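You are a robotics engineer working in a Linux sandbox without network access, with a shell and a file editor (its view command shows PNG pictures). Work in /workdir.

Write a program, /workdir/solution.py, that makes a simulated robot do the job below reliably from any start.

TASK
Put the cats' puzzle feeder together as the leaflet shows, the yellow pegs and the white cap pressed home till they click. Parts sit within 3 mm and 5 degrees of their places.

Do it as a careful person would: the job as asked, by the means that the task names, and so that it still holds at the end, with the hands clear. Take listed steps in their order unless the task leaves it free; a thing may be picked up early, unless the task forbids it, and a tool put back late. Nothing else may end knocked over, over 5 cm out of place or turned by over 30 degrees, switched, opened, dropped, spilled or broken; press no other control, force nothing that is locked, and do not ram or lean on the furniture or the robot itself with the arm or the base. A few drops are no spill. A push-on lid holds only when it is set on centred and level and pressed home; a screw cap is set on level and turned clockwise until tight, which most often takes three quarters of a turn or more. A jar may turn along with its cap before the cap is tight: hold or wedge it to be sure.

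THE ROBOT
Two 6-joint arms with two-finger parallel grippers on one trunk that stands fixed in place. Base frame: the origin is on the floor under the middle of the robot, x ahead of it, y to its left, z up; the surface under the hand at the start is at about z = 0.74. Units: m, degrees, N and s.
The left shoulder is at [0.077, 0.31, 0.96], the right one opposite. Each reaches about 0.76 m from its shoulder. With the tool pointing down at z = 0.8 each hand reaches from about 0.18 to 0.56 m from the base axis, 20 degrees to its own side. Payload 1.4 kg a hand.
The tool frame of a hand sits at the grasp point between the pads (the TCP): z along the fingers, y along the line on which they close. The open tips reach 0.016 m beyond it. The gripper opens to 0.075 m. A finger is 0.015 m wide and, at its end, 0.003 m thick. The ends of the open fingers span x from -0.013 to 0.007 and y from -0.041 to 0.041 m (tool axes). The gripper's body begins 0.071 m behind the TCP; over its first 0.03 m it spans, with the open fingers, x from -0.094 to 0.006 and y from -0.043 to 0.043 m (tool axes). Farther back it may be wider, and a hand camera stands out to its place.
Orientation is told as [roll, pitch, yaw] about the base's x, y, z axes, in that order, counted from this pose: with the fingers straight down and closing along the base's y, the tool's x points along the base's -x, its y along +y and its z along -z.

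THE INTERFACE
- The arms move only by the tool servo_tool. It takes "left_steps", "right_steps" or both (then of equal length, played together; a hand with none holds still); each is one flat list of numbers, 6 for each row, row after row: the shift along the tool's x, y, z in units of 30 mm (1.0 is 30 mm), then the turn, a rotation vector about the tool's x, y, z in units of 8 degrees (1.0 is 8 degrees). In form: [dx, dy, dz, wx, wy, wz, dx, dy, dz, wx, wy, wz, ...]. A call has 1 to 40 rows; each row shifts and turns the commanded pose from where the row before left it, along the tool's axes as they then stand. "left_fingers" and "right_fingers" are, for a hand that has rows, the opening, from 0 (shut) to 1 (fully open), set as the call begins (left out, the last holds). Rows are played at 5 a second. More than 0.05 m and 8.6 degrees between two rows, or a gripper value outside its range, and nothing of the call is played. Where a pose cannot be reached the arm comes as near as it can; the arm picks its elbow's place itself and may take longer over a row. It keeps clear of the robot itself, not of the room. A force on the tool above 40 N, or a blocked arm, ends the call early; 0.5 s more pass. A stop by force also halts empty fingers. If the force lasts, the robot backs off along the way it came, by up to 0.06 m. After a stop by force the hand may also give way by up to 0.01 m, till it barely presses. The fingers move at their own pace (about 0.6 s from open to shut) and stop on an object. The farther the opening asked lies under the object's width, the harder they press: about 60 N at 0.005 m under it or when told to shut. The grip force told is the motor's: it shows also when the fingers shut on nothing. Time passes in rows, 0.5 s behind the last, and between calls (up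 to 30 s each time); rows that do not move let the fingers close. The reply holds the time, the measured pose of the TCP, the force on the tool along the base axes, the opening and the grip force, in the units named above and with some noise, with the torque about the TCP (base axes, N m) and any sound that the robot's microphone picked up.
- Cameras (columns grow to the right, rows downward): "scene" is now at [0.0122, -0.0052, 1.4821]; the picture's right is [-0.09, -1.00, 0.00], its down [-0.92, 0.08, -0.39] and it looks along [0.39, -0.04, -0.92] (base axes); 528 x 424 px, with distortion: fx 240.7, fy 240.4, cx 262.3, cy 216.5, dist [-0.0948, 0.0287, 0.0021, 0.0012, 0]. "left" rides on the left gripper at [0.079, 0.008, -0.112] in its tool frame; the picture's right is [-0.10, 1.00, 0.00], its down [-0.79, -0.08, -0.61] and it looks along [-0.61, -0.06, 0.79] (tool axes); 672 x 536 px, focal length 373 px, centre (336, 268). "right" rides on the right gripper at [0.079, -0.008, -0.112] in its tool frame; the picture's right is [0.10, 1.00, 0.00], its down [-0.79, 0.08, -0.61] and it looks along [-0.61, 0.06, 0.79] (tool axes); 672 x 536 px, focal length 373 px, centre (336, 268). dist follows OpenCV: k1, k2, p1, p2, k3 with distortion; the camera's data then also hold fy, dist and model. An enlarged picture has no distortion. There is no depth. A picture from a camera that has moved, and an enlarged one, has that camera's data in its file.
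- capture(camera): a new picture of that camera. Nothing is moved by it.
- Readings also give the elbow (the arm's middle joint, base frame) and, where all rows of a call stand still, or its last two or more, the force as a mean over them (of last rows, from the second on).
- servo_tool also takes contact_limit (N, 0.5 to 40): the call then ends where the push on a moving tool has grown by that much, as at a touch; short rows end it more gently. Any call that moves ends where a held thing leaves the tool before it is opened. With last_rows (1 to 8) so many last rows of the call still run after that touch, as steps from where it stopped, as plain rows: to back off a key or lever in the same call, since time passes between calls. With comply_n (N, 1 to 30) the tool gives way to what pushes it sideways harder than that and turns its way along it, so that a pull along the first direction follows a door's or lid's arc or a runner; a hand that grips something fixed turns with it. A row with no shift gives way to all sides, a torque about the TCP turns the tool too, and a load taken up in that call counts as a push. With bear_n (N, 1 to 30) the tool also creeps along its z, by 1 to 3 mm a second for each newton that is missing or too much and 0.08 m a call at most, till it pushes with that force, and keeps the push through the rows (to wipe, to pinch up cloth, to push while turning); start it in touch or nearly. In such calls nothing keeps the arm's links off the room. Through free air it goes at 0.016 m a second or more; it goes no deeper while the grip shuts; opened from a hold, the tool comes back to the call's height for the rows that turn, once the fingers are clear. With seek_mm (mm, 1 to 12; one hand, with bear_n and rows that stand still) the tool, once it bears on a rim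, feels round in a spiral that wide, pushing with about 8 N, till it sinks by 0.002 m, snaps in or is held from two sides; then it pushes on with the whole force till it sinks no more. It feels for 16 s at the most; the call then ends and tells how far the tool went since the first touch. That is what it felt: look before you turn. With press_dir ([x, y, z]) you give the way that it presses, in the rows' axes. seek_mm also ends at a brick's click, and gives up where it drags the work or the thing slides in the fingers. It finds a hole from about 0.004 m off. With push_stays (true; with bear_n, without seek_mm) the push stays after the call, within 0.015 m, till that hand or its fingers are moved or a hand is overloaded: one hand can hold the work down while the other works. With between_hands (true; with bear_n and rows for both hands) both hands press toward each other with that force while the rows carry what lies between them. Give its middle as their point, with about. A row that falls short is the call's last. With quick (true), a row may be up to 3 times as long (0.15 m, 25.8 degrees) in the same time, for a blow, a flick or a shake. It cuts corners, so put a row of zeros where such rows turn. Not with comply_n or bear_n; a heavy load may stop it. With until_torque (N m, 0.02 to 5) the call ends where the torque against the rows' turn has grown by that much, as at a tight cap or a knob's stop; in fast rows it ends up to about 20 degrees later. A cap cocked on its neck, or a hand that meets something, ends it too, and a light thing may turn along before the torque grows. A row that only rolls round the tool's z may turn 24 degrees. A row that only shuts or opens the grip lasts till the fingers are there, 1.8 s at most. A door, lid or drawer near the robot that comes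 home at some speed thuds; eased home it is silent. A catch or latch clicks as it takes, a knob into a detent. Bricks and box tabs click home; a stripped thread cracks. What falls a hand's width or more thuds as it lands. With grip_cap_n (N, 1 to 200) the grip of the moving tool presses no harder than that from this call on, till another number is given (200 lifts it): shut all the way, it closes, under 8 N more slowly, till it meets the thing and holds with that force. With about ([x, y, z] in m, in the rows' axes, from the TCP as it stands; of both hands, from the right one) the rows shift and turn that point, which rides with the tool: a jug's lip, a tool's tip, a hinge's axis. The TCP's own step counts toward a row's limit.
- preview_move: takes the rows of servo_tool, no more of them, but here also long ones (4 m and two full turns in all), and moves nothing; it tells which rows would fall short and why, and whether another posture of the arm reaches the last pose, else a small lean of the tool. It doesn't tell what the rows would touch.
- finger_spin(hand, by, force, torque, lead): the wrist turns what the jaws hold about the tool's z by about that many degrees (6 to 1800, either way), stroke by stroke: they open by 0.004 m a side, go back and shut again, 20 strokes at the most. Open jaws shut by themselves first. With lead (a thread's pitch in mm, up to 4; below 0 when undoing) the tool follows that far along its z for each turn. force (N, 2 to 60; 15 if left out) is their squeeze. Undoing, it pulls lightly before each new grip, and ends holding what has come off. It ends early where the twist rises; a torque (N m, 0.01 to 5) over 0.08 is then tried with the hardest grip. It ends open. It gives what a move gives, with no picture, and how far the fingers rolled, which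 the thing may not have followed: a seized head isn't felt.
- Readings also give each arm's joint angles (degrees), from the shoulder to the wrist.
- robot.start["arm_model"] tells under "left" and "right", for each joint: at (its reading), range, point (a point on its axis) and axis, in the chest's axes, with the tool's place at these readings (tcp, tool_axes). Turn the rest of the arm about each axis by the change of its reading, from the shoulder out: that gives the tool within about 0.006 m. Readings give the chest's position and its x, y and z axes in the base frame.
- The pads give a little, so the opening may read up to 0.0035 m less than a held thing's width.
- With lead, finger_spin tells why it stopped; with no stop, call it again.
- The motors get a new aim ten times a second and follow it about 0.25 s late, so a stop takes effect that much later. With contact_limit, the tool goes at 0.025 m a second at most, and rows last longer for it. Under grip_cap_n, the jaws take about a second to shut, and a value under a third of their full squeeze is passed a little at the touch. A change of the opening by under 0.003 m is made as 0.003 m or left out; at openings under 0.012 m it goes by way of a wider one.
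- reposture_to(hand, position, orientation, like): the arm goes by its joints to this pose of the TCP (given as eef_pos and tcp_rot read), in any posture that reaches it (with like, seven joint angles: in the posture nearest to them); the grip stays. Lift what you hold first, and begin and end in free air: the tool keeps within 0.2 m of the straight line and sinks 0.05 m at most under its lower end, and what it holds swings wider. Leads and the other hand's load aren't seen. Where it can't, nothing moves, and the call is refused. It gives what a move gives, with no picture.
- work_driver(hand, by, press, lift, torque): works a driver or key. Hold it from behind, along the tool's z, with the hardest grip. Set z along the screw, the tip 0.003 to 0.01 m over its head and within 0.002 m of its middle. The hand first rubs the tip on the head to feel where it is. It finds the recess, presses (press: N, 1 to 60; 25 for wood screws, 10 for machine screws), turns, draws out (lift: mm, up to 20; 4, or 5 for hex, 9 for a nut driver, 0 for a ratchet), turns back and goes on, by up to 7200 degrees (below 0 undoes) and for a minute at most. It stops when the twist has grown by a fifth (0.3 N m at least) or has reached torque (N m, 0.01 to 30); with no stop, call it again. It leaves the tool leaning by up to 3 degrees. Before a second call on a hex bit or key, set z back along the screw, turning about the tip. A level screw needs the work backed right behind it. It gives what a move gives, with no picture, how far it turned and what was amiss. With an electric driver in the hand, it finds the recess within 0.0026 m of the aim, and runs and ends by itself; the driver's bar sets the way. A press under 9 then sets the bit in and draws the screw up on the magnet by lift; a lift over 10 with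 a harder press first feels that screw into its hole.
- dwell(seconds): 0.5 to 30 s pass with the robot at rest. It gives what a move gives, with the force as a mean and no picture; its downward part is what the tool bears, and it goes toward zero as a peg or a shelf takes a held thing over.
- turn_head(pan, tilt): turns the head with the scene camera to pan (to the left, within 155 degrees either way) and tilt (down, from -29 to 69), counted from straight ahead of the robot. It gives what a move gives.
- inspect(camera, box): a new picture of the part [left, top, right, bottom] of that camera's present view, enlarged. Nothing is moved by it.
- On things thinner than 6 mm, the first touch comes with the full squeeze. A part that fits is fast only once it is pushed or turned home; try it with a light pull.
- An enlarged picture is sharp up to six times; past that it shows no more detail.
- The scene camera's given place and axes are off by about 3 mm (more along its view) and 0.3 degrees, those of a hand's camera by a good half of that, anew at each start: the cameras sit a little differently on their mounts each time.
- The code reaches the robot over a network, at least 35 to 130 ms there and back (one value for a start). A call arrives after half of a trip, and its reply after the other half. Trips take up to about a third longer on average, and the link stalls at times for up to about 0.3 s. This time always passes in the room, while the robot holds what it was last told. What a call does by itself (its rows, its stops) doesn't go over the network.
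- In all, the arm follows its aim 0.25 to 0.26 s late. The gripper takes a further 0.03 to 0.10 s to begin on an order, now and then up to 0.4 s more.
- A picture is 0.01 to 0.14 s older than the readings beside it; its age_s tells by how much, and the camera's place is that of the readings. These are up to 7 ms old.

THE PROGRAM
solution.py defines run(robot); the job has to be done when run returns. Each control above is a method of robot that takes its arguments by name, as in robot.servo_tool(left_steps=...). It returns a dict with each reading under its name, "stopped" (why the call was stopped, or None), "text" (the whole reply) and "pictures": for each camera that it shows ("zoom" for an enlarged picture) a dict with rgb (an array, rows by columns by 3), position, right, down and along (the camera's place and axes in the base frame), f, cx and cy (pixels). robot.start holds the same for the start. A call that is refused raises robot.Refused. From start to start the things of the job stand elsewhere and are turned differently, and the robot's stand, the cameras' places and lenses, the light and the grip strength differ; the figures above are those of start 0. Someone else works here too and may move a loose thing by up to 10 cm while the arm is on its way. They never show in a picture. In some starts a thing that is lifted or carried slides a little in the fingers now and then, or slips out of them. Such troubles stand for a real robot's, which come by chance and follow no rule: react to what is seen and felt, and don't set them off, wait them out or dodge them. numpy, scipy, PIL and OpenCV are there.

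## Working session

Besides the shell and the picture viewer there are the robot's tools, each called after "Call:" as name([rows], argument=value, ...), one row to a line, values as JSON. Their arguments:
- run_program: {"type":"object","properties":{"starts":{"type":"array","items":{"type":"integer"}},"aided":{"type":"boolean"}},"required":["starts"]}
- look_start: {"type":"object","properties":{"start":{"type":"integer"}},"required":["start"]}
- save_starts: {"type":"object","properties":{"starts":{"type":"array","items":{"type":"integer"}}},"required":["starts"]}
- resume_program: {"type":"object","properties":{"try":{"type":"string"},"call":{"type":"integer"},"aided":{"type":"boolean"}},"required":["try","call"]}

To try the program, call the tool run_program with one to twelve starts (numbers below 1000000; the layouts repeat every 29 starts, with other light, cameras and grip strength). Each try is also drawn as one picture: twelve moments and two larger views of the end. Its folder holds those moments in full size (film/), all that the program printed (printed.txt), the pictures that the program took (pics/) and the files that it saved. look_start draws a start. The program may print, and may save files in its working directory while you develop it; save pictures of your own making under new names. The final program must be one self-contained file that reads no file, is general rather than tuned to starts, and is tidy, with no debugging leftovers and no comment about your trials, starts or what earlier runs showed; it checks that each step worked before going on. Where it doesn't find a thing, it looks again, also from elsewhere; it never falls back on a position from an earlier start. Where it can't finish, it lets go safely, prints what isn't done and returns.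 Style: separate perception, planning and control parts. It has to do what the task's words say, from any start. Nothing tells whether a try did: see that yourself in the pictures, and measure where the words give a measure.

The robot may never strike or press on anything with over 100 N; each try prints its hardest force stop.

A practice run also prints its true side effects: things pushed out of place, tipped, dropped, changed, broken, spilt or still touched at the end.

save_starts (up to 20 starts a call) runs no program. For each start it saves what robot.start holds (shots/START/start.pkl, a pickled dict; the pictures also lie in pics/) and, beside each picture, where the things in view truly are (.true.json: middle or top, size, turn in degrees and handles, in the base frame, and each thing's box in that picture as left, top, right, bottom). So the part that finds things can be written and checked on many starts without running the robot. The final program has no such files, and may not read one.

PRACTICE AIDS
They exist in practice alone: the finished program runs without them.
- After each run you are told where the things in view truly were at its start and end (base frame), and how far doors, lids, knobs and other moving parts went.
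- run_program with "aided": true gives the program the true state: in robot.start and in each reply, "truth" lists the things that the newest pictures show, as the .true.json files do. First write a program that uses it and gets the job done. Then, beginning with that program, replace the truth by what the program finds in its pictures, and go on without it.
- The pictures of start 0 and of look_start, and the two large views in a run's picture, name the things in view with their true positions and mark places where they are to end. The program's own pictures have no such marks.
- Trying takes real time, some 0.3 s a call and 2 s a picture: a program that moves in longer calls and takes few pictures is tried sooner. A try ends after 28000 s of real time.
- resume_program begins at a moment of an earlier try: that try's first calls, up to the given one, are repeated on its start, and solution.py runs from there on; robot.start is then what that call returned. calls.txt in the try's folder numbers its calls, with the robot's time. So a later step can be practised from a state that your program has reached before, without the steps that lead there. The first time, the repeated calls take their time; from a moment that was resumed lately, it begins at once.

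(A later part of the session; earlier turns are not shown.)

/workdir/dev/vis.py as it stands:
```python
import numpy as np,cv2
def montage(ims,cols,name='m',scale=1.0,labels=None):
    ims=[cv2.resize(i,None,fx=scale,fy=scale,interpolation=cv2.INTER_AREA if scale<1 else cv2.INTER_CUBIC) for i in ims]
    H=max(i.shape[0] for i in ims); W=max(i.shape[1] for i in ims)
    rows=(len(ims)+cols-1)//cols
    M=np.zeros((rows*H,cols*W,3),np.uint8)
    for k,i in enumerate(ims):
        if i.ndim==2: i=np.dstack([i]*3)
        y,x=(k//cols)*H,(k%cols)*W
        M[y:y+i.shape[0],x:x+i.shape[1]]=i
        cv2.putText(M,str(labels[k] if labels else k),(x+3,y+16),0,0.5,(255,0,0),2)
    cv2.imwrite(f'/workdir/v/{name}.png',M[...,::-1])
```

Call:
run_program(starts=[2016,2026,2011,2013,2014,2017,2018,2020,2021,2023,2025,2027])

```text
start 2016: the program ran to its end; ended at 930 s after 779 calls; force stops 0; side effects: none; picture: runs/042_start2016/film.png
truly, at the start (base frame, m): puzzle board middle [0.501, -0.063, 0.773], turned -150.0 degrees; treat cup middle [0.478, 0.17, 0.764], turned 100.0 degrees; cup lid middle [0.326, 0.282, 0.754], turned 180.0 degrees; treat cup middle [0.525, 0.364, 0.758], turned 84.0 degrees; cup lid middle [0.589, 0.223, 0.76], turned -87.0 degrees; treat cup middle [0.628, 0.362, 0.758], turned -110.0 degrees; cup lid middle [0.566, 0.289, 0.76], turned 8.0 degrees; paw tunnel middle [0.678, -0.423, 0.777], turned -49.0 degrees; paddle spinner middle [0.576, -0.483, 0.76], turned 102.0 degrees; puzzle peg middle [0.407, -0.353, 0.747], turned 165.0 degrees; puzzle peg middle [0.482, -0.531, 0.753], turned 13.0 degrees; puzzle peg middle [0.602, -0.39, 0.777], turned 2.0 degrees; puzzle peg middle [0.725, -0.501, 0.748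], turned -17.0 degrees; axle cap middle [0.37, -0.471, 0.749], turned 133.0 degrees; spinner board middle [0.573, -0.443, 0.75], turned -88.0 degrees; cup board middle [0.58, 0.225, 0.743], turned -90.0 degrees
truly, at the end (base frame, m): puzzle board middle [0.375, -0.045, 0.773], turned -164.0 degrees; treat cup middle [0.391, -0.098, 0.77], turned 76.0 degrees; cup lid middle [0.391, -0.098, 0.795], turned 147.0 degrees; treat cup middle [0.477, -0.072, 0.77], turned 54.0 degrees; cup lid middle [0.476, -0.072, 0.795], turned -101.0 degrees; treat cup middle [0.303, -0.123, 0.77], turned 100.0 degrees; cup lid middle [0.302, -0.122, 0.795], turned -34.0 degrees; paw tunnel middle [0.457, 0.029, 0.784], turned 16.0 degrees; paddle spinner middle [0.267, -0.029, 0.78], turned -119.0 degrees; puzzle peg middle [0.345, -0.031, 0.783], turned -66.0 degrees; puzzle peg middle [0.395, -0.016, 0.783], turned -28.0 degrees; puzzle peg middle [0.381, 0.033, 0.783], turned 108.0 degrees; puzzle peg middle [0.33, 0.019, 0.783], turned 57.0 degrees; axle cap middle [0.268, -0.029, 0.805], turned -166.0 degrees
Setback: the right arm was stopped: stopped in row 13 (right hand): the held thing left the tool; the commanded pose is now the measured one
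Setback: it isn't clear how the peg lies
Setback: the right fingers shut to 0.0093 m instead of 0.0160 m
The feeder is put together.

start 2026: the program ran to its end; ended at 993 s after 865 calls; force stops 0; side effects: none; picture: runs/042_start2026/film.png
truly, at the start (base frame, m): puzzle board middle [0.493, 0.032, 0.773], turned 144.0 degrees; treat cup middle [0.36, 0.282, 0.758], turned 132.0 degrees; cup lid middle [0.372, 0.405, 0.754], turned 148.0 degrees; treat cup middle [0.516, 0.312, 0.764], turned 120.0 degrees; cup lid middle [0.545, 0.473, 0.754], turned 61.0 degrees; treat cup middle [0.663, 0.285, 0.764], turned -90.0 degrees; cup lid middle [0.624, 0.472, 0.754], turned 74.0 degrees; paw tunnel middle [0.66, -0.37, 0.777], turned -90.0 degrees; paddle spinner middle [0.55, -0.415, 0.76], turned -93.0 degrees; puzzle peg middle [0.397, -0.263, 0.747], turned 140.0 degrees; puzzle peg middle [0.724, -0.39, 0.748], turned -19.0 degrees; puzzle peg middle [0.678, -0.322, 0.754], turned -113.0 degrees; puzzle peg middle [0.483, -0.416, 0.753], turned 139.0 degrees; axle cap middle [0.485, -0.37, 0.755], turned 0.0 degrees; cup board middle [0.58, 0.325, 0.743], turned -90.0 degrees; spinner board middle [0.58, -0.335, 0.75], turned -90.0 degrees
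truly, at the end (base frame, m): puzzle board middle [0.39, -0.015, 0.773], turned 113.0 degrees; treat cup middle [0.339, -0.037, 0.77], turned 50.0 degrees; cup lid middle [0.376, -0.12, 0.795], turned 47.0 degrees; treat cup middle [0.376, -0.12, 0.77], turned 59.0 degrees; cup lid middle [0.339, -0.037, 0.795], turned 2.0 degrees; treat cup middle [0.305, 0.045, 0.77], turned 165.0 degrees; cup lid middle [0.305, 0.045, 0.795], turned -29.0 degrees; paw tunnel middle [0.474, -0.088, 0.784], turned -67.0 degrees; paddle spinner middle [0.394, 0.093, 0.78], turned -22.0 degrees; puzzle peg middle [0.469, -0.012, 0.783], turned -103.0 degrees; puzzle peg middle [0.448, 0.037, 0.783], turned -58.0 degrees; puzzle peg middle [0.401, 0.016, 0.783], turned -161.0 degrees; puzzle peg middle [0.421, -0.032, 0.783], turned 108.0 degrees; axle cap middle [0.394, 0.093, 0.805], turned 129.0 degrees
Setback: the right hand doesn't see the peg where it was
Setback: the peg slipped out
The feeder is put together.

start 2011: the program ran to its end; ended at 1061 s after 863 calls; force stops 0; side effects: none; picture: runs/042_start2011/film.png
truly, at the start (base frame, m): puzzle board middle [0.481, -0.133, 0.773], turned 161.0 degrees; treat cup middle [0.474, 0.162, 0.764], turned -100.0 degrees; cup lid middle [0.35, 0.215, 0.754], turned -43.0 degrees; treat cup middle [0.58, 0.185, 0.764], turned -90.0 degrees; cup lid middle [0.539, 0.358, 0.754], turned -31.0 degrees; treat cup middle [0.663, 0.185, 0.764], turned -90.0 degrees; cup lid middle [0.574, 0.265, 0.76], turned -7.0 degrees; paw tunnel middle [0.705, -0.561, 0.768], turned -153.0 degrees; paddle spinner middle [0.565, -0.47, 0.76], turned -45.0 degrees; puzzle peg middle [0.416, -0.387, 0.747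], turned -154.0 degrees; puzzle peg middle [0.691, -0.41, 0.753], turned 94.0 degrees; puzzle peg middle [0.644, -0.414, 0.765], turned -179.0 degrees; puzzle peg middle [0.722, -0.365, 0.747], turned 6.0 degrees; axle cap middle [0.417, -0.477, 0.749], turned -139.0 degrees; spinner board middle [0.58, -0.435, 0.75], turned -90.0 degrees; cup board middle [0.58, 0.225, 0.743], turned -90.0 degrees
truly, at the end (base frame, m): puzzle board middle [0.363, -0.024, 0.773], turned 97.0 degrees; treat cup middle [0.32, -0.12, 0.77], turned -133.0 degrees; cup lid middle [0.32, -0.119, 0.795], turned -75.0 degrees; treat cup middle [0.308, -0.03, 0.77], turned -141.0 degrees; cup lid middle [0.308, -0.029, 0.795], turned -81.0 degrees; treat cup middle [0.296, 0.059, 0.77], turned 164.0 degrees; cup lid middle [0.296, 0.059, 0.795], turned -57.0 degrees; paw tunnel middle [0.423, -0.118, 0.784], turned -83.0 degrees; paddle spinner middle [0.396, 0.079, 0.78], turned -38.0 degrees; puzzle peg middle [0.439, -0.043, 0.783], turned 3.0 degrees; puzzle peg middle [0.382, 0.003, 0.783], turned 33.0 degrees; puzzle peg middle [0.388, -0.049, 0.784], turned -32.0 degrees; puzzle peg middle [0.433, 0.009, 0.783], turned 13.0 degrees; axle cap middle [0.396, 0.079, 0.805], turned 155.0 degrees
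Setback: the right hand doesn't see the tunnel where it was
The feeder is put together.

start 2013: the program ran to its end; ended at 860 s after 779 calls; force stops 2, the hardest at 40 N; side effects: none; picture: runs/042_start2013/film.png
truly, at the start (base frame, m): puzzle board middle [0.437, -0.086, 0.773], turned -172.0 degrees; treat cup middle [0.46, 0.262, 0.764], turned 177.0 degrees; cup lid middle [0.334, 0.253, 0.754], turned -114.0 degrees; treat cup middle [0.576, 0.229, 0.764], turned -80.0 degrees; cup lid middle [0.483, 0.407, 0.754], turned -159.0 degrees; treat cup middle [0.605, 0.415, 0.758], turned 55.0 degrees; cup lid middle [0.56, 0.318, 0.76], turned 105.0 degrees; paw tunnel middle [0.563, -0.406, 0.773], turned -86.0 degrees; paddle spinner middle [0.454, -0.469, 0.76], turned 108.0 degrees; puzzle peg middle [0.436, -0.374, 0.753], turned -150.0 degrees; puzzle peg middle [0.563, -0.258, 0.747], turned 72.0 degrees; puzzle peg middle [0.685, -0.332, 0.747], turned -13.0 degrees; puzzle peg middle [0.54, -0.518, 0.748], turned 58.0 degrees; axle cap middle [0.345, -0.423, 0.749], turned 86.0 degrees; cup board middle [0.53, 0.275, 0.743], turned -90.0 degrees; spinner board middle [0.531, -0.385, 0.75], turned -93.0 degrees
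truly, at the end (base frame, m): puzzle board middle [0.35, -0.041, 0.773], turned 166.0 degrees; treat cup middle [0.425, -0.117, 0.77], turned 113.0 degrees; cup lid middle [0.424, -0.116, 0.795], turned -161.0 degrees; treat cup middle [0.336, -0.093, 0.77], turned -129.0 degrees; cup lid middle [0.25, -0.072, 0.795], turned 153.0 degrees; treat cup middle [0.249, -0.072, 0.77], turned 24.0 degrees; cup lid middle [0.336, -0.092, 0.795], turned 50.0 degrees; paw tunnel middle [0.458, -0.018, 0.784], turned -14.0 degrees; paddle spinner middle [0.265, 0.027, 0.78], turned 121.0 degrees; puzzle peg middle [0.395, 0.024, 0.783], turned 171.0 degrees; puzzle peg middle [0.382, -0.026, 0.784], turned -159.0 degrees; puzzle peg middle [0.344, 0.037, 0.783], turned 5.0 degrees; puzzle peg middle [0.332, -0.014, 0.783], turned -113.0 degrees; axle cap middle [0.266, 0.027, 0.805], turned -173.0 degrees
Setback: the tunnel slipped out
Setback: the left hand doesn't see the peg where it was
The feeder is put together.

start 2014: the program ran to its end; ended at 934 s after 764 calls; force stops 0; side effects: none; picture: runs/042_start2014/film.png
truly, at the start (base frame, m): puzzle board middle [0.434, 0.07, 0.773], turned -19.0 degrees; treat cup middle [0.39, 0.264, 0.758], turned -81.0 degrees; cup lid middle [0.273, 0.347, 0.754], turned 131.0 degrees; treat cup middle [0.541, 0.355, 0.764], turned 27.0 degrees; cup lid middle [0.541, 0.451, 0.76], turned -120.0 degrees; treat cup middle [0.613, 0.335, 0.764], turned -90.0 degrees; cup lid middle [0.613, 0.417, 0.76], turned -90.0 degrees; paw tunnel middle [0.617, -0.395, 0.767], turned 163.0 degrees; paddle spinner middle [0.522, -0.286, 0.76], turned -114.0 degrees; puzzle peg middle [0.442, -0.287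, 0.753], turned 38.0 degrees; puzzle peg middle [0.671, -0.263, 0.747], turned 2.0 degrees; puzzle peg middle [0.448, -0.357, 0.753], turned -64.0 degrees; axle cap middle [0.435, -0.32, 0.755], turned 0.0 degrees; spinner board middle [0.53, -0.285, 0.75], turned -90.0 degrees; cup board middle [0.53, 0.375, 0.743], turned -90.0 degrees
truly, at the end (base frame, m): puzzle board middle [0.404, 0.043, 0.773], turned -6.0 degrees; treat cup middle [0.409, 0.098, 0.77], turned -103.0 degrees; cup lid middle [0.409, 0.097, 0.795], turned 28.0 degrees; treat cup middle [0.5, 0.088, 0.77], turned -11.0 degrees; cup lid middle [0.501, 0.089, 0.795], turned -157.0 degrees; treat cup middle [0.321, 0.107, 0.77], turned -144.0 degrees; cup lid middle [0.321, 0.107, 0.795], turned -158.0 degrees; paw tunnel middle [0.299, 0.005, 0.784], turned 174.0 degrees; paddle spinner middle [0.497, -0.013, 0.78], turned -50.0 degrees; puzzle peg middle [0.426, 0.019, 0.783], turned -14.0 degrees; puzzle peg middle [0.374, 0.024, 0.783], turned -32.0 degrees; puzzle peg middle [0.369, -0.028, 0.783], turned 49.0 degrees; puzzle peg middle [0.42, -0.033, 0.783], turned -21.0 degrees; axle cap middle [0.497, -0.013, 0.805], turned 85.0 degrees
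Setback: the right arm doesn't reach that far
Setback: the right arm doesn't reach that far
Setback: the tunnel has moved
Setback: the left hand doesn't see the peg where it was
The feeder is put together.

start 2017: the program ran to its end; ended at 810 s after 675 calls; force stops 0; side effects: none; picture: runs/042_start2017/film.png
truly, at the start (base frame, m): puzzle board middle [0.468, 0.069, 0.773], turned 10.0 degrees; treat cup middle [0.354, 0.287, 0.758], turned -146.0 degrees; cup lid middle [0.303, 0.427, 0.754], turned -167.0 degrees; treat cup middle [0.485, 0.398, 0.764], turned 8.0 degrees; cup lid middle [0.46, 0.514, 0.754], turned 105.0 degrees; treat cup middle [0.613, 0.335, 0.764], turned -90.0 degrees; cup lid middle [0.587, 0.414, 0.76], turned 36.0 degrees; paw tunnel middle [0.657, -0.194, 0.77], turned -4.0 degrees; paddle spinner middle [0.508, -0.349, 0.76], turned -120.0 degrees; puzzle peg middle [0.342, -0.235, 0.747], turned 104.0 degrees; puzzle peg middle [0.604, -0.171, 0.747], turned -120.0 degrees; puzzle peg middle [0.652, -0.366, 0.753], turned 93.0 degrees; puzzle peg middle [0.495, -0.175, 0.748], turned -94.0 degrees; axle cap middle [0.323, -0.312, 0.749], turned 167.0 degrees; cup board middle [0.53, 0.375, 0.743], turned -90.0 degrees; spinner board middle [0.53, -0.285, 0.75], turned -90.0 degrees
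truly, at the end (base frame, m): puzzle board middle [0.405, 0.039, 0.773], turned -4.0 degrees; treat cup middle [0.5, 0.087, 0.77], turned -173.0 degrees; cup lid middle [0.409, 0.094, 0.795], turned 103.0 degrees; treat cup middle [0.409, 0.094, 0.77], turned -47.0 degrees; cup lid middle [0.501, 0.086, 0.795], turned 37.0 degrees; treat cup middle [0.319, 0.099, 0.77], turned -146.0 degrees; cup lid middle [0.318, 0.1, 0.795], turned -16.0 degrees; paw tunnel middle [0.301, -0.003, 0.784], turned -5.0 degrees; paddle spinner middle [0.5, -0.014, 0.78], turned -139.0 degrees; puzzle peg middle [0.424, -0.037, 0.783], turned 21.0 degrees; puzzle peg middle [0.372, -0.033, 0.783], turned 61.0 degrees; puzzle peg middle [0.375, 0.019, 0.783], turned -130.0 degrees; puzzle peg middle [0.427, 0.015, 0.783], turned 106.0 degrees; axle cap middle [0.499, -0.014, 0.805], turned -69.0 degrees
The feeder is put together.

start 2018: the program ran to its end; ended at 1492 s after 1393 calls; force stops 1, the hardest at 40 N; side effects: none; picture: runs/042_start2018/film.png
truly, at the start (base frame, m): puzzle board middle [0.466, -0.01, 0.773], turned 36.0 degrees; treat cup middle [0.396, 0.277, 0.762], turned 135.0 degrees; cup lid middle [0.39, 0.431, 0.754], turned 12.0 degrees; treat cup middle [0.469, 0.301, 0.764], turned 85.0 degrees; treat cup middle [0.516, 0.417, 0.762], turned 67.0 degrees; cup lid middle [0.594, 0.472, 0.754], turned 99.0 degrees; paw tunnel middle [0.665, -0.391, 0.77], turned -74.0 degrees; paddle spinner middle [0.515, -0.37, 0.76], turned -45.0 degrees; puzzle peg middle [0.335, -0.308, 0.747], turned 141.0 degrees; puzzle peg middle [0.687, -0.295, 0.747], turned -6.0 degrees; puzzle peg middle [0.537, -0.234, 0.747], turned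 79.0 degrees; puzzle peg middle [0.62, -0.283, 0.777], turned 0.0 degrees; axle cap middle [0.301, -0.367, 0.749], turned -138.0 degrees; spinner board middle [0.53, -0.335, 0.75], turned -90.0 degrees; cup board middle [0.53, 0.325, 0.743], turned -90.0 degrees
truly, at the end (base frame, m): puzzle board middle [0.329, -0.017, 0.773], turned 86.0 degrees; treat cup middle [0.274, -0.013, 0.77], turned 79.0 degrees; cup lid middle [0.266, -0.101, 0.795], turned -74.0 degrees; treat cup middle [0.267, -0.101, 0.77], turned 6.0 degrees; cup lid middle [0.279, 0.076, 0.795], turned 156.0 degrees; treat cup middle [0.28, 0.076, 0.77], turned -81.0 degrees; cup lid middle [0.273, -0.012, 0.795], turned 9.0 degrees; paw tunnel middle [0.369, -0.121, 0.784], turned -94.0 degrees; paddle spinner middle [0.514, -0.37, 0.76], turned -45.0 degrees; puzzle peg middle [0.401, -0.05, 0.783], turned -64.0 degrees; puzzle peg middle [0.349, -0.047, 0.783], turned 114.0 degrees; puzzle peg middle [0.404, 0.002, 0.783], turned -90.0 degrees; axle cap middle [0.301, -0.367, 0.749], turned -138.0 degrees
Setback: the right hand doesn't see the peg where it was
Setback: the right arm doesn't reach that far
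Setback: the right fingers shut to 0.0095 m instead of 0.0160 m
Setback: the left hand doesn't see the peg where it was
Setback: no peg is to be seen
Setback: no peg is to be seen
Setback: no peg is to be seen
Setback: no peg is to be seen
Setback: no peg is to be seen
Setback: no peg is to be seen
Setback: no peg is to be seen
Setback: no peg is to be seen
Setback: no peg is to be seen
Setback: no peg is to be seen
Setback: no peg is to be seen
Not seated: 1 x peg, 1 x spinner, 1 x cap

start 2020: the program ran to its end; ended at 1035 s after 827 calls; force stops 0; side effects: none; picture: runs/042_start2020/film.png
truly, at the start (base frame, m): puzzle board middle [0.471, 0.076, 0.773], turned 38.0 degrees; treat cup middle [0.303, 0.321, 0.758], turned 19.0 degrees; cup lid middle [0.373, 0.445, 0.754], turned -107.0 degrees; treat cup middle [0.467, 0.499, 0.758], turned 165.0 degrees; treat cup middle [0.572, 0.332, 0.764], turned -7.0 degrees; cup lid middle [0.552, 0.492, 0.754], turned 19.0 degrees; paw tunnel middle [0.666, -0.373, 0.767], turned 44.0 degrees; paddle spinner middle [0.521, -0.328, 0.76], turned -41.0 degrees; puzzle peg middle [0.346, -0.218, 0.747], turned -123.0 degrees; puzzle peg middle [0.603, -0.268, 0.753], turned -81.0 degrees; puzzle peg middle [0.522, -0.214, 0.753], turned -80.0 degrees; puzzle peg middle [0.671, -0.239, 0.75], turned 82.0 degrees; axle cap middle [0.302, -0.316, 0.749], turned -13.0 degrees; cup board middle [0.53, 0.375, 0.743], turned -90.0 degrees; spinner board middle [0.534, -0.292, 0.75], turned -86.0 degrees
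truly, at the end (base frame, m): puzzle board middle [0.353, -0.007, 0.773], turned 11.0 degrees; treat cup middle [0.343, 0.047, 0.77], turned -24.0 degrees; cup lid middle [0.43, 0.065, 0.795], turned -171.0 degrees; treat cup middle [0.43, 0.065, 0.77], turned 104.0 degrees; cup lid middle [0.253, 0.03, 0.795], turned 158.0 degrees; treat cup middle [0.253, 0.029, 0.77], turned -96.0 degrees; cup lid middle [0.343, 0.048, 0.795], turned -24.0 degrees; paw tunnel middle [0.264, -0.073, 0.784], turned 11.0 degrees; paddle spinner middle [0.458, -0.033, 0.78], turned -34.0 degrees; puzzle peg middle [0.391, -0.075, 0.783], turned 25.0 degrees; puzzle peg middle [0.381, -0.024, 0.783], turned 35.0 degrees; puzzle peg middle [0.34, -0.085, 0.783], turned -122.0 degrees; puzzle peg middle [0.33, -0.034, 0.783], turned -43.0 degrees; axle cap middle [0.458, -0.033, 0.805], turned 82.0 degrees
Setback: the left fingers shut to 0.0244 m instead of 0.0150 m
Setback: the peg slipped out
Setback: the right hand doesn't see the peg where it was
The feeder is put together.

start 2021: the program ran to its end; ended at 799 s after 660 calls; force stops 3, the hardest at 40 N; side effects: none; picture: runs/042_start2021/film.png
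truly, at the start (base frame, m): puzzle board middle [0.446, 0.077, 0.773], turned 84.0 degrees; treat cup middle [0.271, 0.275, 0.758], turned -101.0 degrees; cup lid middle [0.434, 0.464, 0.759], turned -109.0 degrees; treat cup middle [0.53, 0.335, 0.764], turned -90.0 degrees; cup lid middle [0.536, 0.518, 0.754], turned 41.0 degrees; treat cup middle [0.613, 0.335, 0.764], turned -90.0 degrees; cup lid middle [0.629, 0.404, 0.76], turned -177.0 degrees; paw tunnel middle [0.61, -0.32, 0.777], turned -90.0 degrees; paddle spinner middle [0.515, -0.32, 0.76], turned -45.0 degrees; puzzle peg middle [0.368, -0.23, 0.747], turned 130.0 degrees; puzzle peg middle [0.549, -0.18, 0.747], turned 65.0 degrees; puzzle peg middle [0.499, -0.177, 0.747], turned -98.0 degrees; puzzle peg middle [0.644, -0.269, 0.753], turned -109.0 degrees; axle cap middle [0.431, -0.303, 0.755], turned 46.0 degrees; spinner board middle [0.53, -0.285, 0.75], turned -90.0 degrees; cup board middle [0.53, 0.375, 0.743], turned -90.0 degrees
truly, at the end (base frame, m): puzzle board middle [0.336, 0.016, 0.773], turned 110.0 degrees; treat cup middle [0.285, -0.003, 0.77], turned -96.0 degrees; cup lid middle [0.285, -0.002, 0.795], turned 114.0 degrees; treat cup middle [0.317, -0.087, 0.77], turned -147.0 degrees; cup lid middle [0.317, -0.087, 0.795], turned -44.0 degrees; treat cup middle [0.254, 0.081, 0.77], turned 144.0 degrees; cup lid middle [0.254, 0.081, 0.795], turned 41.0 degrees; paw tunnel middle [0.415, -0.061, 0.784], turned -70.0 degrees; paddle spinner middle [0.345, 0.125, 0.78], turned -25.0 degrees; puzzle peg middle [0.416, 0.015, 0.783], turned -15.0 degrees; puzzle peg middle [0.398, 0.064, 0.783], turned -131.0 degrees; puzzle peg middle [0.367, -0.003, 0.783],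 turned 76.0 degrees; puzzle peg middle [0.349, 0.047, 0.783], turned -145.0 degrees; axle cap middle [0.346, 0.124, 0.805], turned 164.0 degrees
The feeder is put together.

start 2023: the program ran to its end; ended at 961 s after 841 calls; force stops 0; side effects: none; picture: runs/042_start2023/film.png
truly, at the start (base frame, m): puzzle board middle [0.504, 0.099, 0.773], turned 5.0 degrees; treat cup middle [0.31, 0.27, 0.758], turned -97.0 degrees; cup lid middle [0.3, 0.454, 0.754], turned -162.0 degrees; treat cup middle [0.53, 0.335, 0.764], turned -90.0 degrees; cup lid middle [0.617, 0.505, 0.754], turned 110.0 degrees; treat cup middle [0.62, 0.39, 0.764], turned 170.0 degrees; cup lid middle [0.491, 0.522, 0.754], turned 118.0 degrees; paw tunnel middle [0.632, -0.387, 0.767], turned -175.0 degrees; paddle spinner middle [0.43, -0.337, 0.76], turned 97.0 degrees; puzzle peg middle [0.343, -0.238, 0.747], turned -109.0 degrees; puzzle peg middle [0.598, -0.266, 0.753], turned -72.0 degrees; puzzle peg middle [0.685, -0.27, 0.747], turned 156.0 degrees; puzzle peg middle [0.556, -0.208, 0.753], turned -104.0 degrees; axle cap middle [0.27, -0.301, 0.749], turned -17.0 degrees; spinner board middle [0.525, -0.283, 0.75], turned -92.0 degrees; cup board middle [0.53, 0.375, 0.743], turned -90.0 degrees
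truly, at the end (base frame, m): puzzle board middle [0.4, 0.027, 0.773], turned -30.0 degrees; treat cup middle [0.428, 0.074, 0.77], turned -92.0 degrees; cup lid middle [0.428, 0.074, 0.795], turned 113.0 degrees; treat cup middle [0.505, 0.031, 0.77], turned -121.0 degrees; cup lid middle [0.349, 0.12, 0.795], turned 101.0 degrees; treat cup middle [0.349, 0.12, 0.77], turned 156.0 degrees; cup lid middle [0.504, 0.032, 0.795], turned 79.0 degrees; paw tunnel middle [0.289, 0.035, 0.784], turned -31.0 degrees; paddle spinner middle [0.462, -0.062, 0.78], turned -165.0 degrees; puzzle peg middle [0.384, -0.049, 0.783], turned -144.0 degrees; puzzle peg middle [0.339, -0.023, 0.783], turned -37.0 degrees; puzzle peg middle [0.364, 0.022, 0.783], turned -14.0 degrees; puzzle peg middle [0.41, -0.004, 0.783], turned -119.0 degrees; axle cap middle [0.462, -0.062, 0.805], turned -59.0 degrees
Setback: the left hand doesn't see the cup where it was
Setback: the left hand doesn't see the peg where it was
The feeder is put together.

start 2025: the program ran to its end; ended at 848 s after 704 calls; force stops 0; side effects: none; picture: runs/042_start2025/film.png
truly, at the start (base frame, m): puzzle board middle [0.511, -0.071, 0.773], turned 147.0 degrees; treat cup middle [0.436, 0.187, 0.763], turned -165.0 degrees; cup lid middle [0.261, 0.347, 0.754], turned -133.0 degrees; treat cup middle [0.529, 0.233, 0.764], turned -91.0 degrees; cup lid middle [0.549, 0.418, 0.754], turned 92.0 degrees; treat cup middle [0.484, 0.312, 0.764], turned -84.0 degrees; cup lid middle [0.578, 0.314, 0.76], turned -179.0 degrees; paw tunnel middle [0.639, -0.487, 0.77], turned 145.0 degrees; paddle spinner middle [0.527, -0.495, 0.758], turned -78.0 degrees; puzzle peg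 middle [0.454, -0.362, 0.753], turned -82.0 degrees; puzzle peg middle [0.668, -0.379, 0.747], turned -3.0 degrees; puzzle peg middle [0.618, -0.278, 0.747], turned -95.0 degrees; puzzle peg middle [0.663, -0.287, 0.747], turned 26.0 degrees; axle cap middle [0.395, -0.407, 0.749], turned 14.0 degrees; cup board middle [0.529, 0.273, 0.743], turned -91.0 degrees; spinner board middle [0.53, -0.385, 0.75], turned -90.0 degrees
truly, at the end (base frame, m): puzzle board middle [0.375, -0.028, 0.773], turned 108.0 degrees; treat cup middle [0.296, 0.04, 0.77], turned -174.0 degrees; cup lid middle [0.295, 0.04, 0.795], turned 107.0 degrees; treat cup middle [0.323, -0.044, 0.77], turned -130.0 degrees; cup lid middle [0.322, -0.043, 0.795], turned 25.0 degrees; treat cup middle [0.35, -0.13, 0.77], turned -135.0 degrees; cup lid middle [0.35, -0.13, 0.795], turned 118.0 degrees; paw tunnel middle [0.451, -0.109, 0.784], turned -73.0 degrees; paddle spinner middle [0.389, 0.079, 0.78], turned -27.0 degrees; puzzle peg middle [0.438, 0.017, 0.783], turned -46.0 degrees; puzzle peg middle [0.388, 0.001, 0.783], turned 171.0 degrees; puzzle peg middle [0.454, -0.032, 0.783], turned -149.0 degrees; puzzle peg middle [0.405, -0.049, 0.783], turned -56.0 degrees; axle cap middle [0.389, 0.079, 0.805], turned 144.0 degrees
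Setback: the left hand doesn't see the peg where it was
The feeder is put together.

start 2027: the program ran to its end; ended at 793 s after 687 calls; force stops 1, the hardest at 40 N; side effects: none; picture: runs/042_start2027/film.png
truly, at the start (base frame, m): puzzle board middle [0.495, -0.069, 0.773], turned -121.0 degrees; treat cup middle [0.461, 0.199, 0.764], turned -121.0 degrees; cup lid middle [0.337, 0.303, 0.754], turned -103.0 degrees; treat cup middle [0.446, 0.42, 0.758], turned 30.0 degrees; cup lid middle [0.566, 0.306, 0.76], turned 112.0 degrees; treat cup middle [0.583, 0.425, 0.758], turned -45.0 degrees; cup lid middle [0.542, 0.229, 0.76], turned 70.0 degrees; paw tunnel middle [0.613, -0.433, 0.777], turned -98.0 degrees; paddle spinner middle [0.512, -0.406, 0.76], turned -136.0 degrees; puzzle peg middle [0.338, -0.306, 0.747], turned -142.0 degrees; puzzle peg middle [0.619, -0.378, 0.753], turned -91.0 degrees; puzzle peg middle [0.601, -0.315, 0.753], turned 69.0 degrees; puzzle peg middle [0.635, -0.348, 0.777], turned -8.0 degrees; axle cap middle [0.421, -0.4, 0.755], turned 142.0 degrees; spinner board middle [0.539, -0.387, 0.75], turned -98.0 degrees; cup board middle [0.53, 0.275, 0.743], turned -90.0 degrees
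truly, at the end (base frame, m): puzzle board middle [0.355, -0.026, 0.773], turned 179.0 degrees; treat cup middle [0.355, -0.081, 0.77], turned 133.0 degrees; cup lid middle [0.356, -0.081, 0.795], turned -74.0 degrees; treat cup middle [0.445, -0.082, 0.77], turned -59.0 degrees; cup lid middle [0.264, -0.081, 0.795], turned 68.0 degrees; treat cup middle [0.265, -0.081, 0.77], turned -158.0 degrees; cup lid middle [0.446, -0.082, 0.795], turned 22.0 degrees; paw tunnel middle [0.456, 0.02, 0.784], turned -1.0 degrees; paddle spinner middle [0.257, 0.021, 0.78], turned -46.0 degrees; puzzle peg middle [0.383, -0.004, 0.783], turned -35.0 degrees; puzzle peg middle [0.332, 0.047, 0.783], turned -7.0 degrees; puzzle peg middle [0.331, -0.004, 0.783], turned -55.0 degrees; puzzle peg middle [0.384, 0.048, 0.783], turned 119.0 degrees; axle cap middle [0.258, 0.022, 0.805], turned -169.0 degrees
Setback: the peg slipped out
The feeder is put together.
```

```bash
cd /workdir; grep -nE "SETBACK|PICK peg|ONWARD|SURVEY" runs/042_start2018/log.txt | cut -d: -f2 | cut -c1-170 | awk '$1>400' | head -40; grep -B3 "left hand doesn't see the peg" runs/042_*/log.txt runs/041_*/log.txt | cut -c6-190
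```

```text
408 ONWARD Seating -0.17 right r0.36 tilt30 spin-36 lean-19 m46 el129 [366.9 -120.4 785.2]
437 SURVEY real 739 cpu 97 sim 482 [328.4 -17.1] 85.35 seated 7 loose 6 trays 4
437 PICK peg [333.2 -309.0 747.8] t 89.98 merit -0.08 right r0.27 tilt20 spin61 lean18 m34 el141 (0, 0, -9, 0, 9, 0, 10, 110, 0) w16+14 scoop0
439 SETBACK the right hand doesn't see the peg where it was
450 SURVEY real 763 cpu 104 sim 500 [328.4 -17.1] 85.35 seated 7 loose 6 trays 4
450 PICK peg [356.6 -369.4 747.6] t 89.88 merit -0.02 right r0.31 tilt5 spin22 lean2 m48 el118 (0, 0, -9, 0, 9, 0, 10, -85, 0) w16+14 scoop0
459 ONWARD Handover -1.17 right r0.43 tilt36 spin-82 lean36 m36 el96 left r0.41 tilt53 spin70 lean-1 m31 el144
495 SETBACK the left arm was stopped
508 SURVEY real 853 cpu 111 sim 570 [328.4 -17.0] 85.35 seated 8 loose 5 trays 4
508 PICK peg [535.5 -235.9 747.7] t 90.53 merit -0.28 right r0.47 tilt14 spin-20 lean-5 m28 el79 (0, 0, -9, 0, 9, 0, 10, 105, 0) w16+9 scoop0
519 ONWARD Handover -1.10 right r0.42 tilt56 spin22 lean37 m45 el130 left r0.42 tilt61 spin-75 lean-60 m28 el96
563 SURVEY real 949 cpu 119 sim 638 [328.4 -17.1] 85.34 seated 9 loose 4 trays 4
563 PICK peg [632.2 -292.2 767.5] t 84.26 merit -0.37 right r0.55 tilt54 spin-22 lean-27 m38 el99 (0, 0, 17, 0, 9, 0, 10, -30, 0) w15+14 scoop0
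565 PICK peg [632.2 -292.2 772.8] t 107.49 merit -0.09 right r0.58 tilt32 spin-21 lean-13 m20 el61 (0, 0, -9, 0, 9, 0, 10, -75, 0) w16+14 scoop0
569 SETBACK the right arm doesn't reach that far
580 SURVEY real 978 cpu 126 sim 661 [328.4 -17.1] 85.34 seated 9 loose 4 trays 4
580 PICK peg [632.2 -292.2 767.6] t 84.58 merit -0.50 right r0.55 tilt55 spin-22 lean-28 m39 el99 (0, 0, 17, 0, 9, 0, 10, -30, 0) w15+14 scoop0
582 PICK peg [632.2 -292.2 773.3] t 108.37 merit -0.79 right r0.58 tilt28 spin-19 lean6 m15 el52 (0, 0, -9, 0, 9, 0, 10, -85, 0) w16+14 scoop0
586 PICK peg [632.2 -292.2 772.9] t 107.91 merit -0.55 right r0.58 tilt28 spin-1 lean-1 m16 el53 (0, 0, -9, 0, 9, 0, 10, -80, 0) w16+14 scoop0
593 SETBACK the right fingers shut to 0.0095 m instead of 0.0160 m
605 SURVEY real 1014 cpu 132 sim 691 [328.4 -17.1] 85.34 seated 9 loose 3 trays 4
605 PICK peg [685.0 -296.7 747.4] t 90.20 merit -0.83 right r0.62 tilt40 spin-10 lean-8 m18 el57 (0, 0, 0, 0, 0, -9, 11, 130, 0) w58+14 scoop0
615 ONWARD Handover -2.38 right r0.38 tilt43 spin96 lean5 m22 el142 left r0.38 tilt47 spin78 lean-47 m39 el106
622 SETBACK the left hand doesn't see the peg where it was
655 SURVEY real 1082 cpu 139 sim 752 [328.4 -17.1] 85.34 seated 9 loose 3 trays 4
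655 PICK peg [316.0 -474.4 747.5] t 90.50 merit -0.14 right r0.31 tilt15 spin-87 lean-14 m31 el125 (0, 0, -9, 0, 9, 0, 10, 105, 0) w16+14 scoop0
666 ONWARD Handover -1.07 right r0.37 tilt64 spin25 lean58 m30 el130 left r0.37 tilt59 spin-40 lean-57 m31 el117
713 SURVEY real 1173 cpu 147 sim 823 [328.3 -17.1] 85.32 seated 10 loose 2 trays 4
723 SURVEY real 1185 cpu 151 sim 828 [328.3 -17.2] 85.29 seated 10 loose 2 trays 4
733 SURVEY real 1198 cpu 154 sim 834 [328.5 -16.9] 85.28 seated 10 loose 2 trays 4
763 SETBACK no peg is to be seen
773 SURVEY real 1251 cpu 162 sim 882 [328.3 -17.2] 85.28 seated 10 loose 2 trays 4
783 SURVEY real 1263 cpu 166 sim 888 [328.3 -17.1] 85.30 seated 10 loose 2 trays 4
793 SURVEY real 1274 cpu 170 sim 894 [328.5 -16.9] 85.28 seated 10 loose 2 trays 4
823 SETBACK no peg is to be seen
833 SURVEY real 1324 cpu 178 sim 942 [328.3 -17.1] 85.31 seated 10 loose 2 trays 4
843 SURVEY real 1338 cpu 182 sim 948 [328.3 -17.1] 85.30 seated 10 loose 2 trays 4
853 SURVEY real 1349 cpu 186 sim 954 [328.5 -16.9] 85.27 seated 10 loose 2 trays 4
883 SETBACK no peg is to be seen
893 SURVEY real 1399 cpu 194 sim 1004 [328.3 -17.1] 85.31 seated 10 loose 2 trays 4
042_start2013/log.txt-575 ONWARD Handover -1.97 right r0.38 tilt45 spin-69 lean6 m31 el144 left r0.37 tilt47 spin94 lean-46 m24 el121
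042_start2013/log.txt-580   held peg [0.4 0.1 -0.7 | -0.6 -0.1 -0.6] score 0.92
042_start2013/log.txt-582   part peg [25.6 12.6 2.1] turn 6.62 score 0.37
042_start2013/log.txt:582 SETBACK the left hand doesn't see the peg where it was

042_start2014/log.txt-573 ONWARD Handover -2.18 right r0.38 tilt43 spin96 lean5 m22 el142 left r0.38 tilt47 spin69 lean-47 m39 el105
042_start2014/log.txt-578   held peg [0.5 -0.2 -0.9 | 0.2 0.5 0.2] score 0.95
042_start2014/log.txt-580   part peg [-0.9 3.3 17.0] turn 12.69 score 0.27
042_start2014/log.txt:580 SETBACK the left hand doesn't see the peg where it was

042_start2018/log.txt-615 ONWARD Handover -2.38 right r0.38 tilt43 spin96 lean5 m22 el142 left r0.38 tilt47 spin78 lean-47 m39 el106
042_start2018/log.txt-620   held peg [0.5 -0.1 -0.6 | -0.6 -0.2 -0.2] score 0.95
042_start2018/log.txt-622   part peg [2.1 -1.6 10.2] turn 9.96 score 0.28
042_start2018/log.txt:622 SETBACK the left hand doesn't see the peg where it was

042_start2023/log.txt-657 ONWARD Handover -2.22 right r0.38 tilt43 spin96 lean5 m22 el142 left r0.38 tilt47 spin77 lean-47 m41 el108
042_start2023/log.txt-662   held peg [0.9 -0.6 -1.4 | 0.6 -0.2 0.5] score 0.95
042_start2023/log.txt-664   part peg [17.7 5.7 3.5] turn 6.34 score 0.28
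042_start2023/log.txt:664 SETBACK the left hand doesn't see the peg where it was

042_start2025/log.txt-528 ONWARD Handover -2.14 right r0.42 tilt45 spin99 lean-6 m19 el139 left r0.43 tilt38 spin63 lean-38 m34 el90
042_start2025/log.txt-533   held peg [-0.0 -0.1 -0.2 | -0.0 0.2 -0.1] score 0.93
042_start2025/log.txt-535   part peg [27.8 -5.6 12.7] turn 0.83 score 0.28
042_start2025/log.txt:535 SETBACK the left hand doesn't see the peg where it was

041_start2005/log.txt-581 ONWARD Handover -1.83 right r0.42 tilt56 spin-61 lean17 m34 el141 left r0.42 tilt37 spin94 lean-36 m24 el107
041_start2005/log.txt-585   held peg [0.6 0.1 -1.0 | -0.0 -0.4 -0.1] score 0.91
041_start2005/log.txt-587   part peg [26.8 10.4 8.5] turn 3.45 score 0.30
041_start2005/log.txt:587 SETBACK the left hand doesn't see the peg where it was
```

```bash
cd /workdir; awk '$1>=563 && $1<=595' runs/042_start2018/log.txt | grep -vE "SURVEY|PICK" | cut -c1-130; python3 dev/lk.py 042_start2018 565 568 586 589 622 042_start2025 535 s=.62; cp v/m.png v/m1.png;  python3 dev/lk.py 042_start2018 580 605 c=2 s=.6
```

```text
565   part peg [-3.9 6.0 8.1] turn 23.59 score 0.78
569   part peg [1.0 3.7 3.6] turn 9.51 score 0.79
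569 SETBACK the right arm doesn't reach that far
570   let go z 89.95
582   part peg [-1.0 4.8 7.8] turn 24.06 score 0.80
583     go r [-2.4 -0.9 -12.0 | -0.1 0.8 -0.2] w 29.50
586   part peg [2.5 7.9 4.9] turn 20.90 score 0.74
588   part peg [1.6 12.8 4.7] turn 9.19 score 0.73
590   check peg [-1.4 0.3 0.2] turn 2.49 score 0.62
591     go r [1.5 -1.0 5.9 | 0.1 -0.7 -0.0] w 29.50
592     go r [1.0 -0.5 2.5 | 0.0 -0.2 0.0] w 29.50
592   reached r [1.1 -0.6 0.5 | -0.2 -0.3 -0.1] along -0.49
593 SETBACK the right fingers shut to 0.0095 m instead of 0.0160 m
594   let go z 46.60Traceback (most recent call last):
  File "/workdir/dev/lk.py", line 42, in <module>
    ims.append(show(rd(glob.glob(f'/workdir/runs/{run}/L{int(x):04d}_*.pkl')[0]))); lab.append(run[4:].replace('start','')+':'+x)
                       ~~~~~~~~~~~~~~~~~~~~~~~~~~~~~~~~~~~~~~~~~~~~~~~~~~~~~^^^
IndexError: list index out of range
```

View /workdir/v/m1.png

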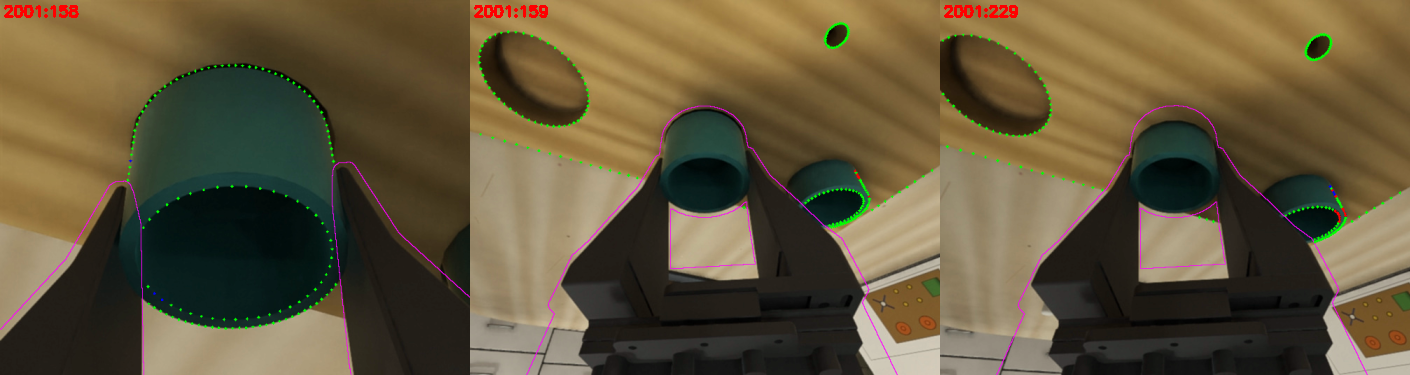

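View /workdir/v/m.png

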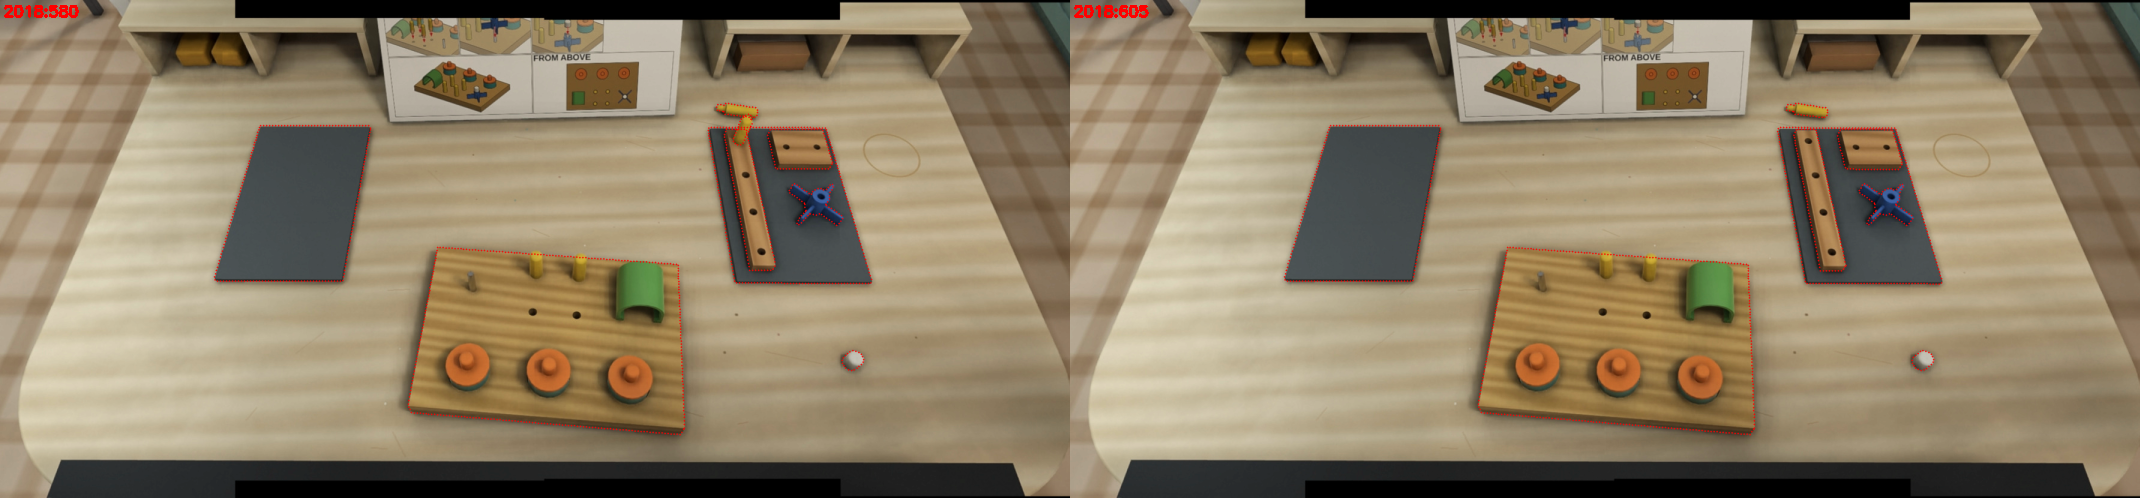

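```bash
cd /workdir; python3 dev/lk.py 042_start2018 565 569 588 590 622 042_start2025 535 s=.62 c=3
```

```text
(no output)
```

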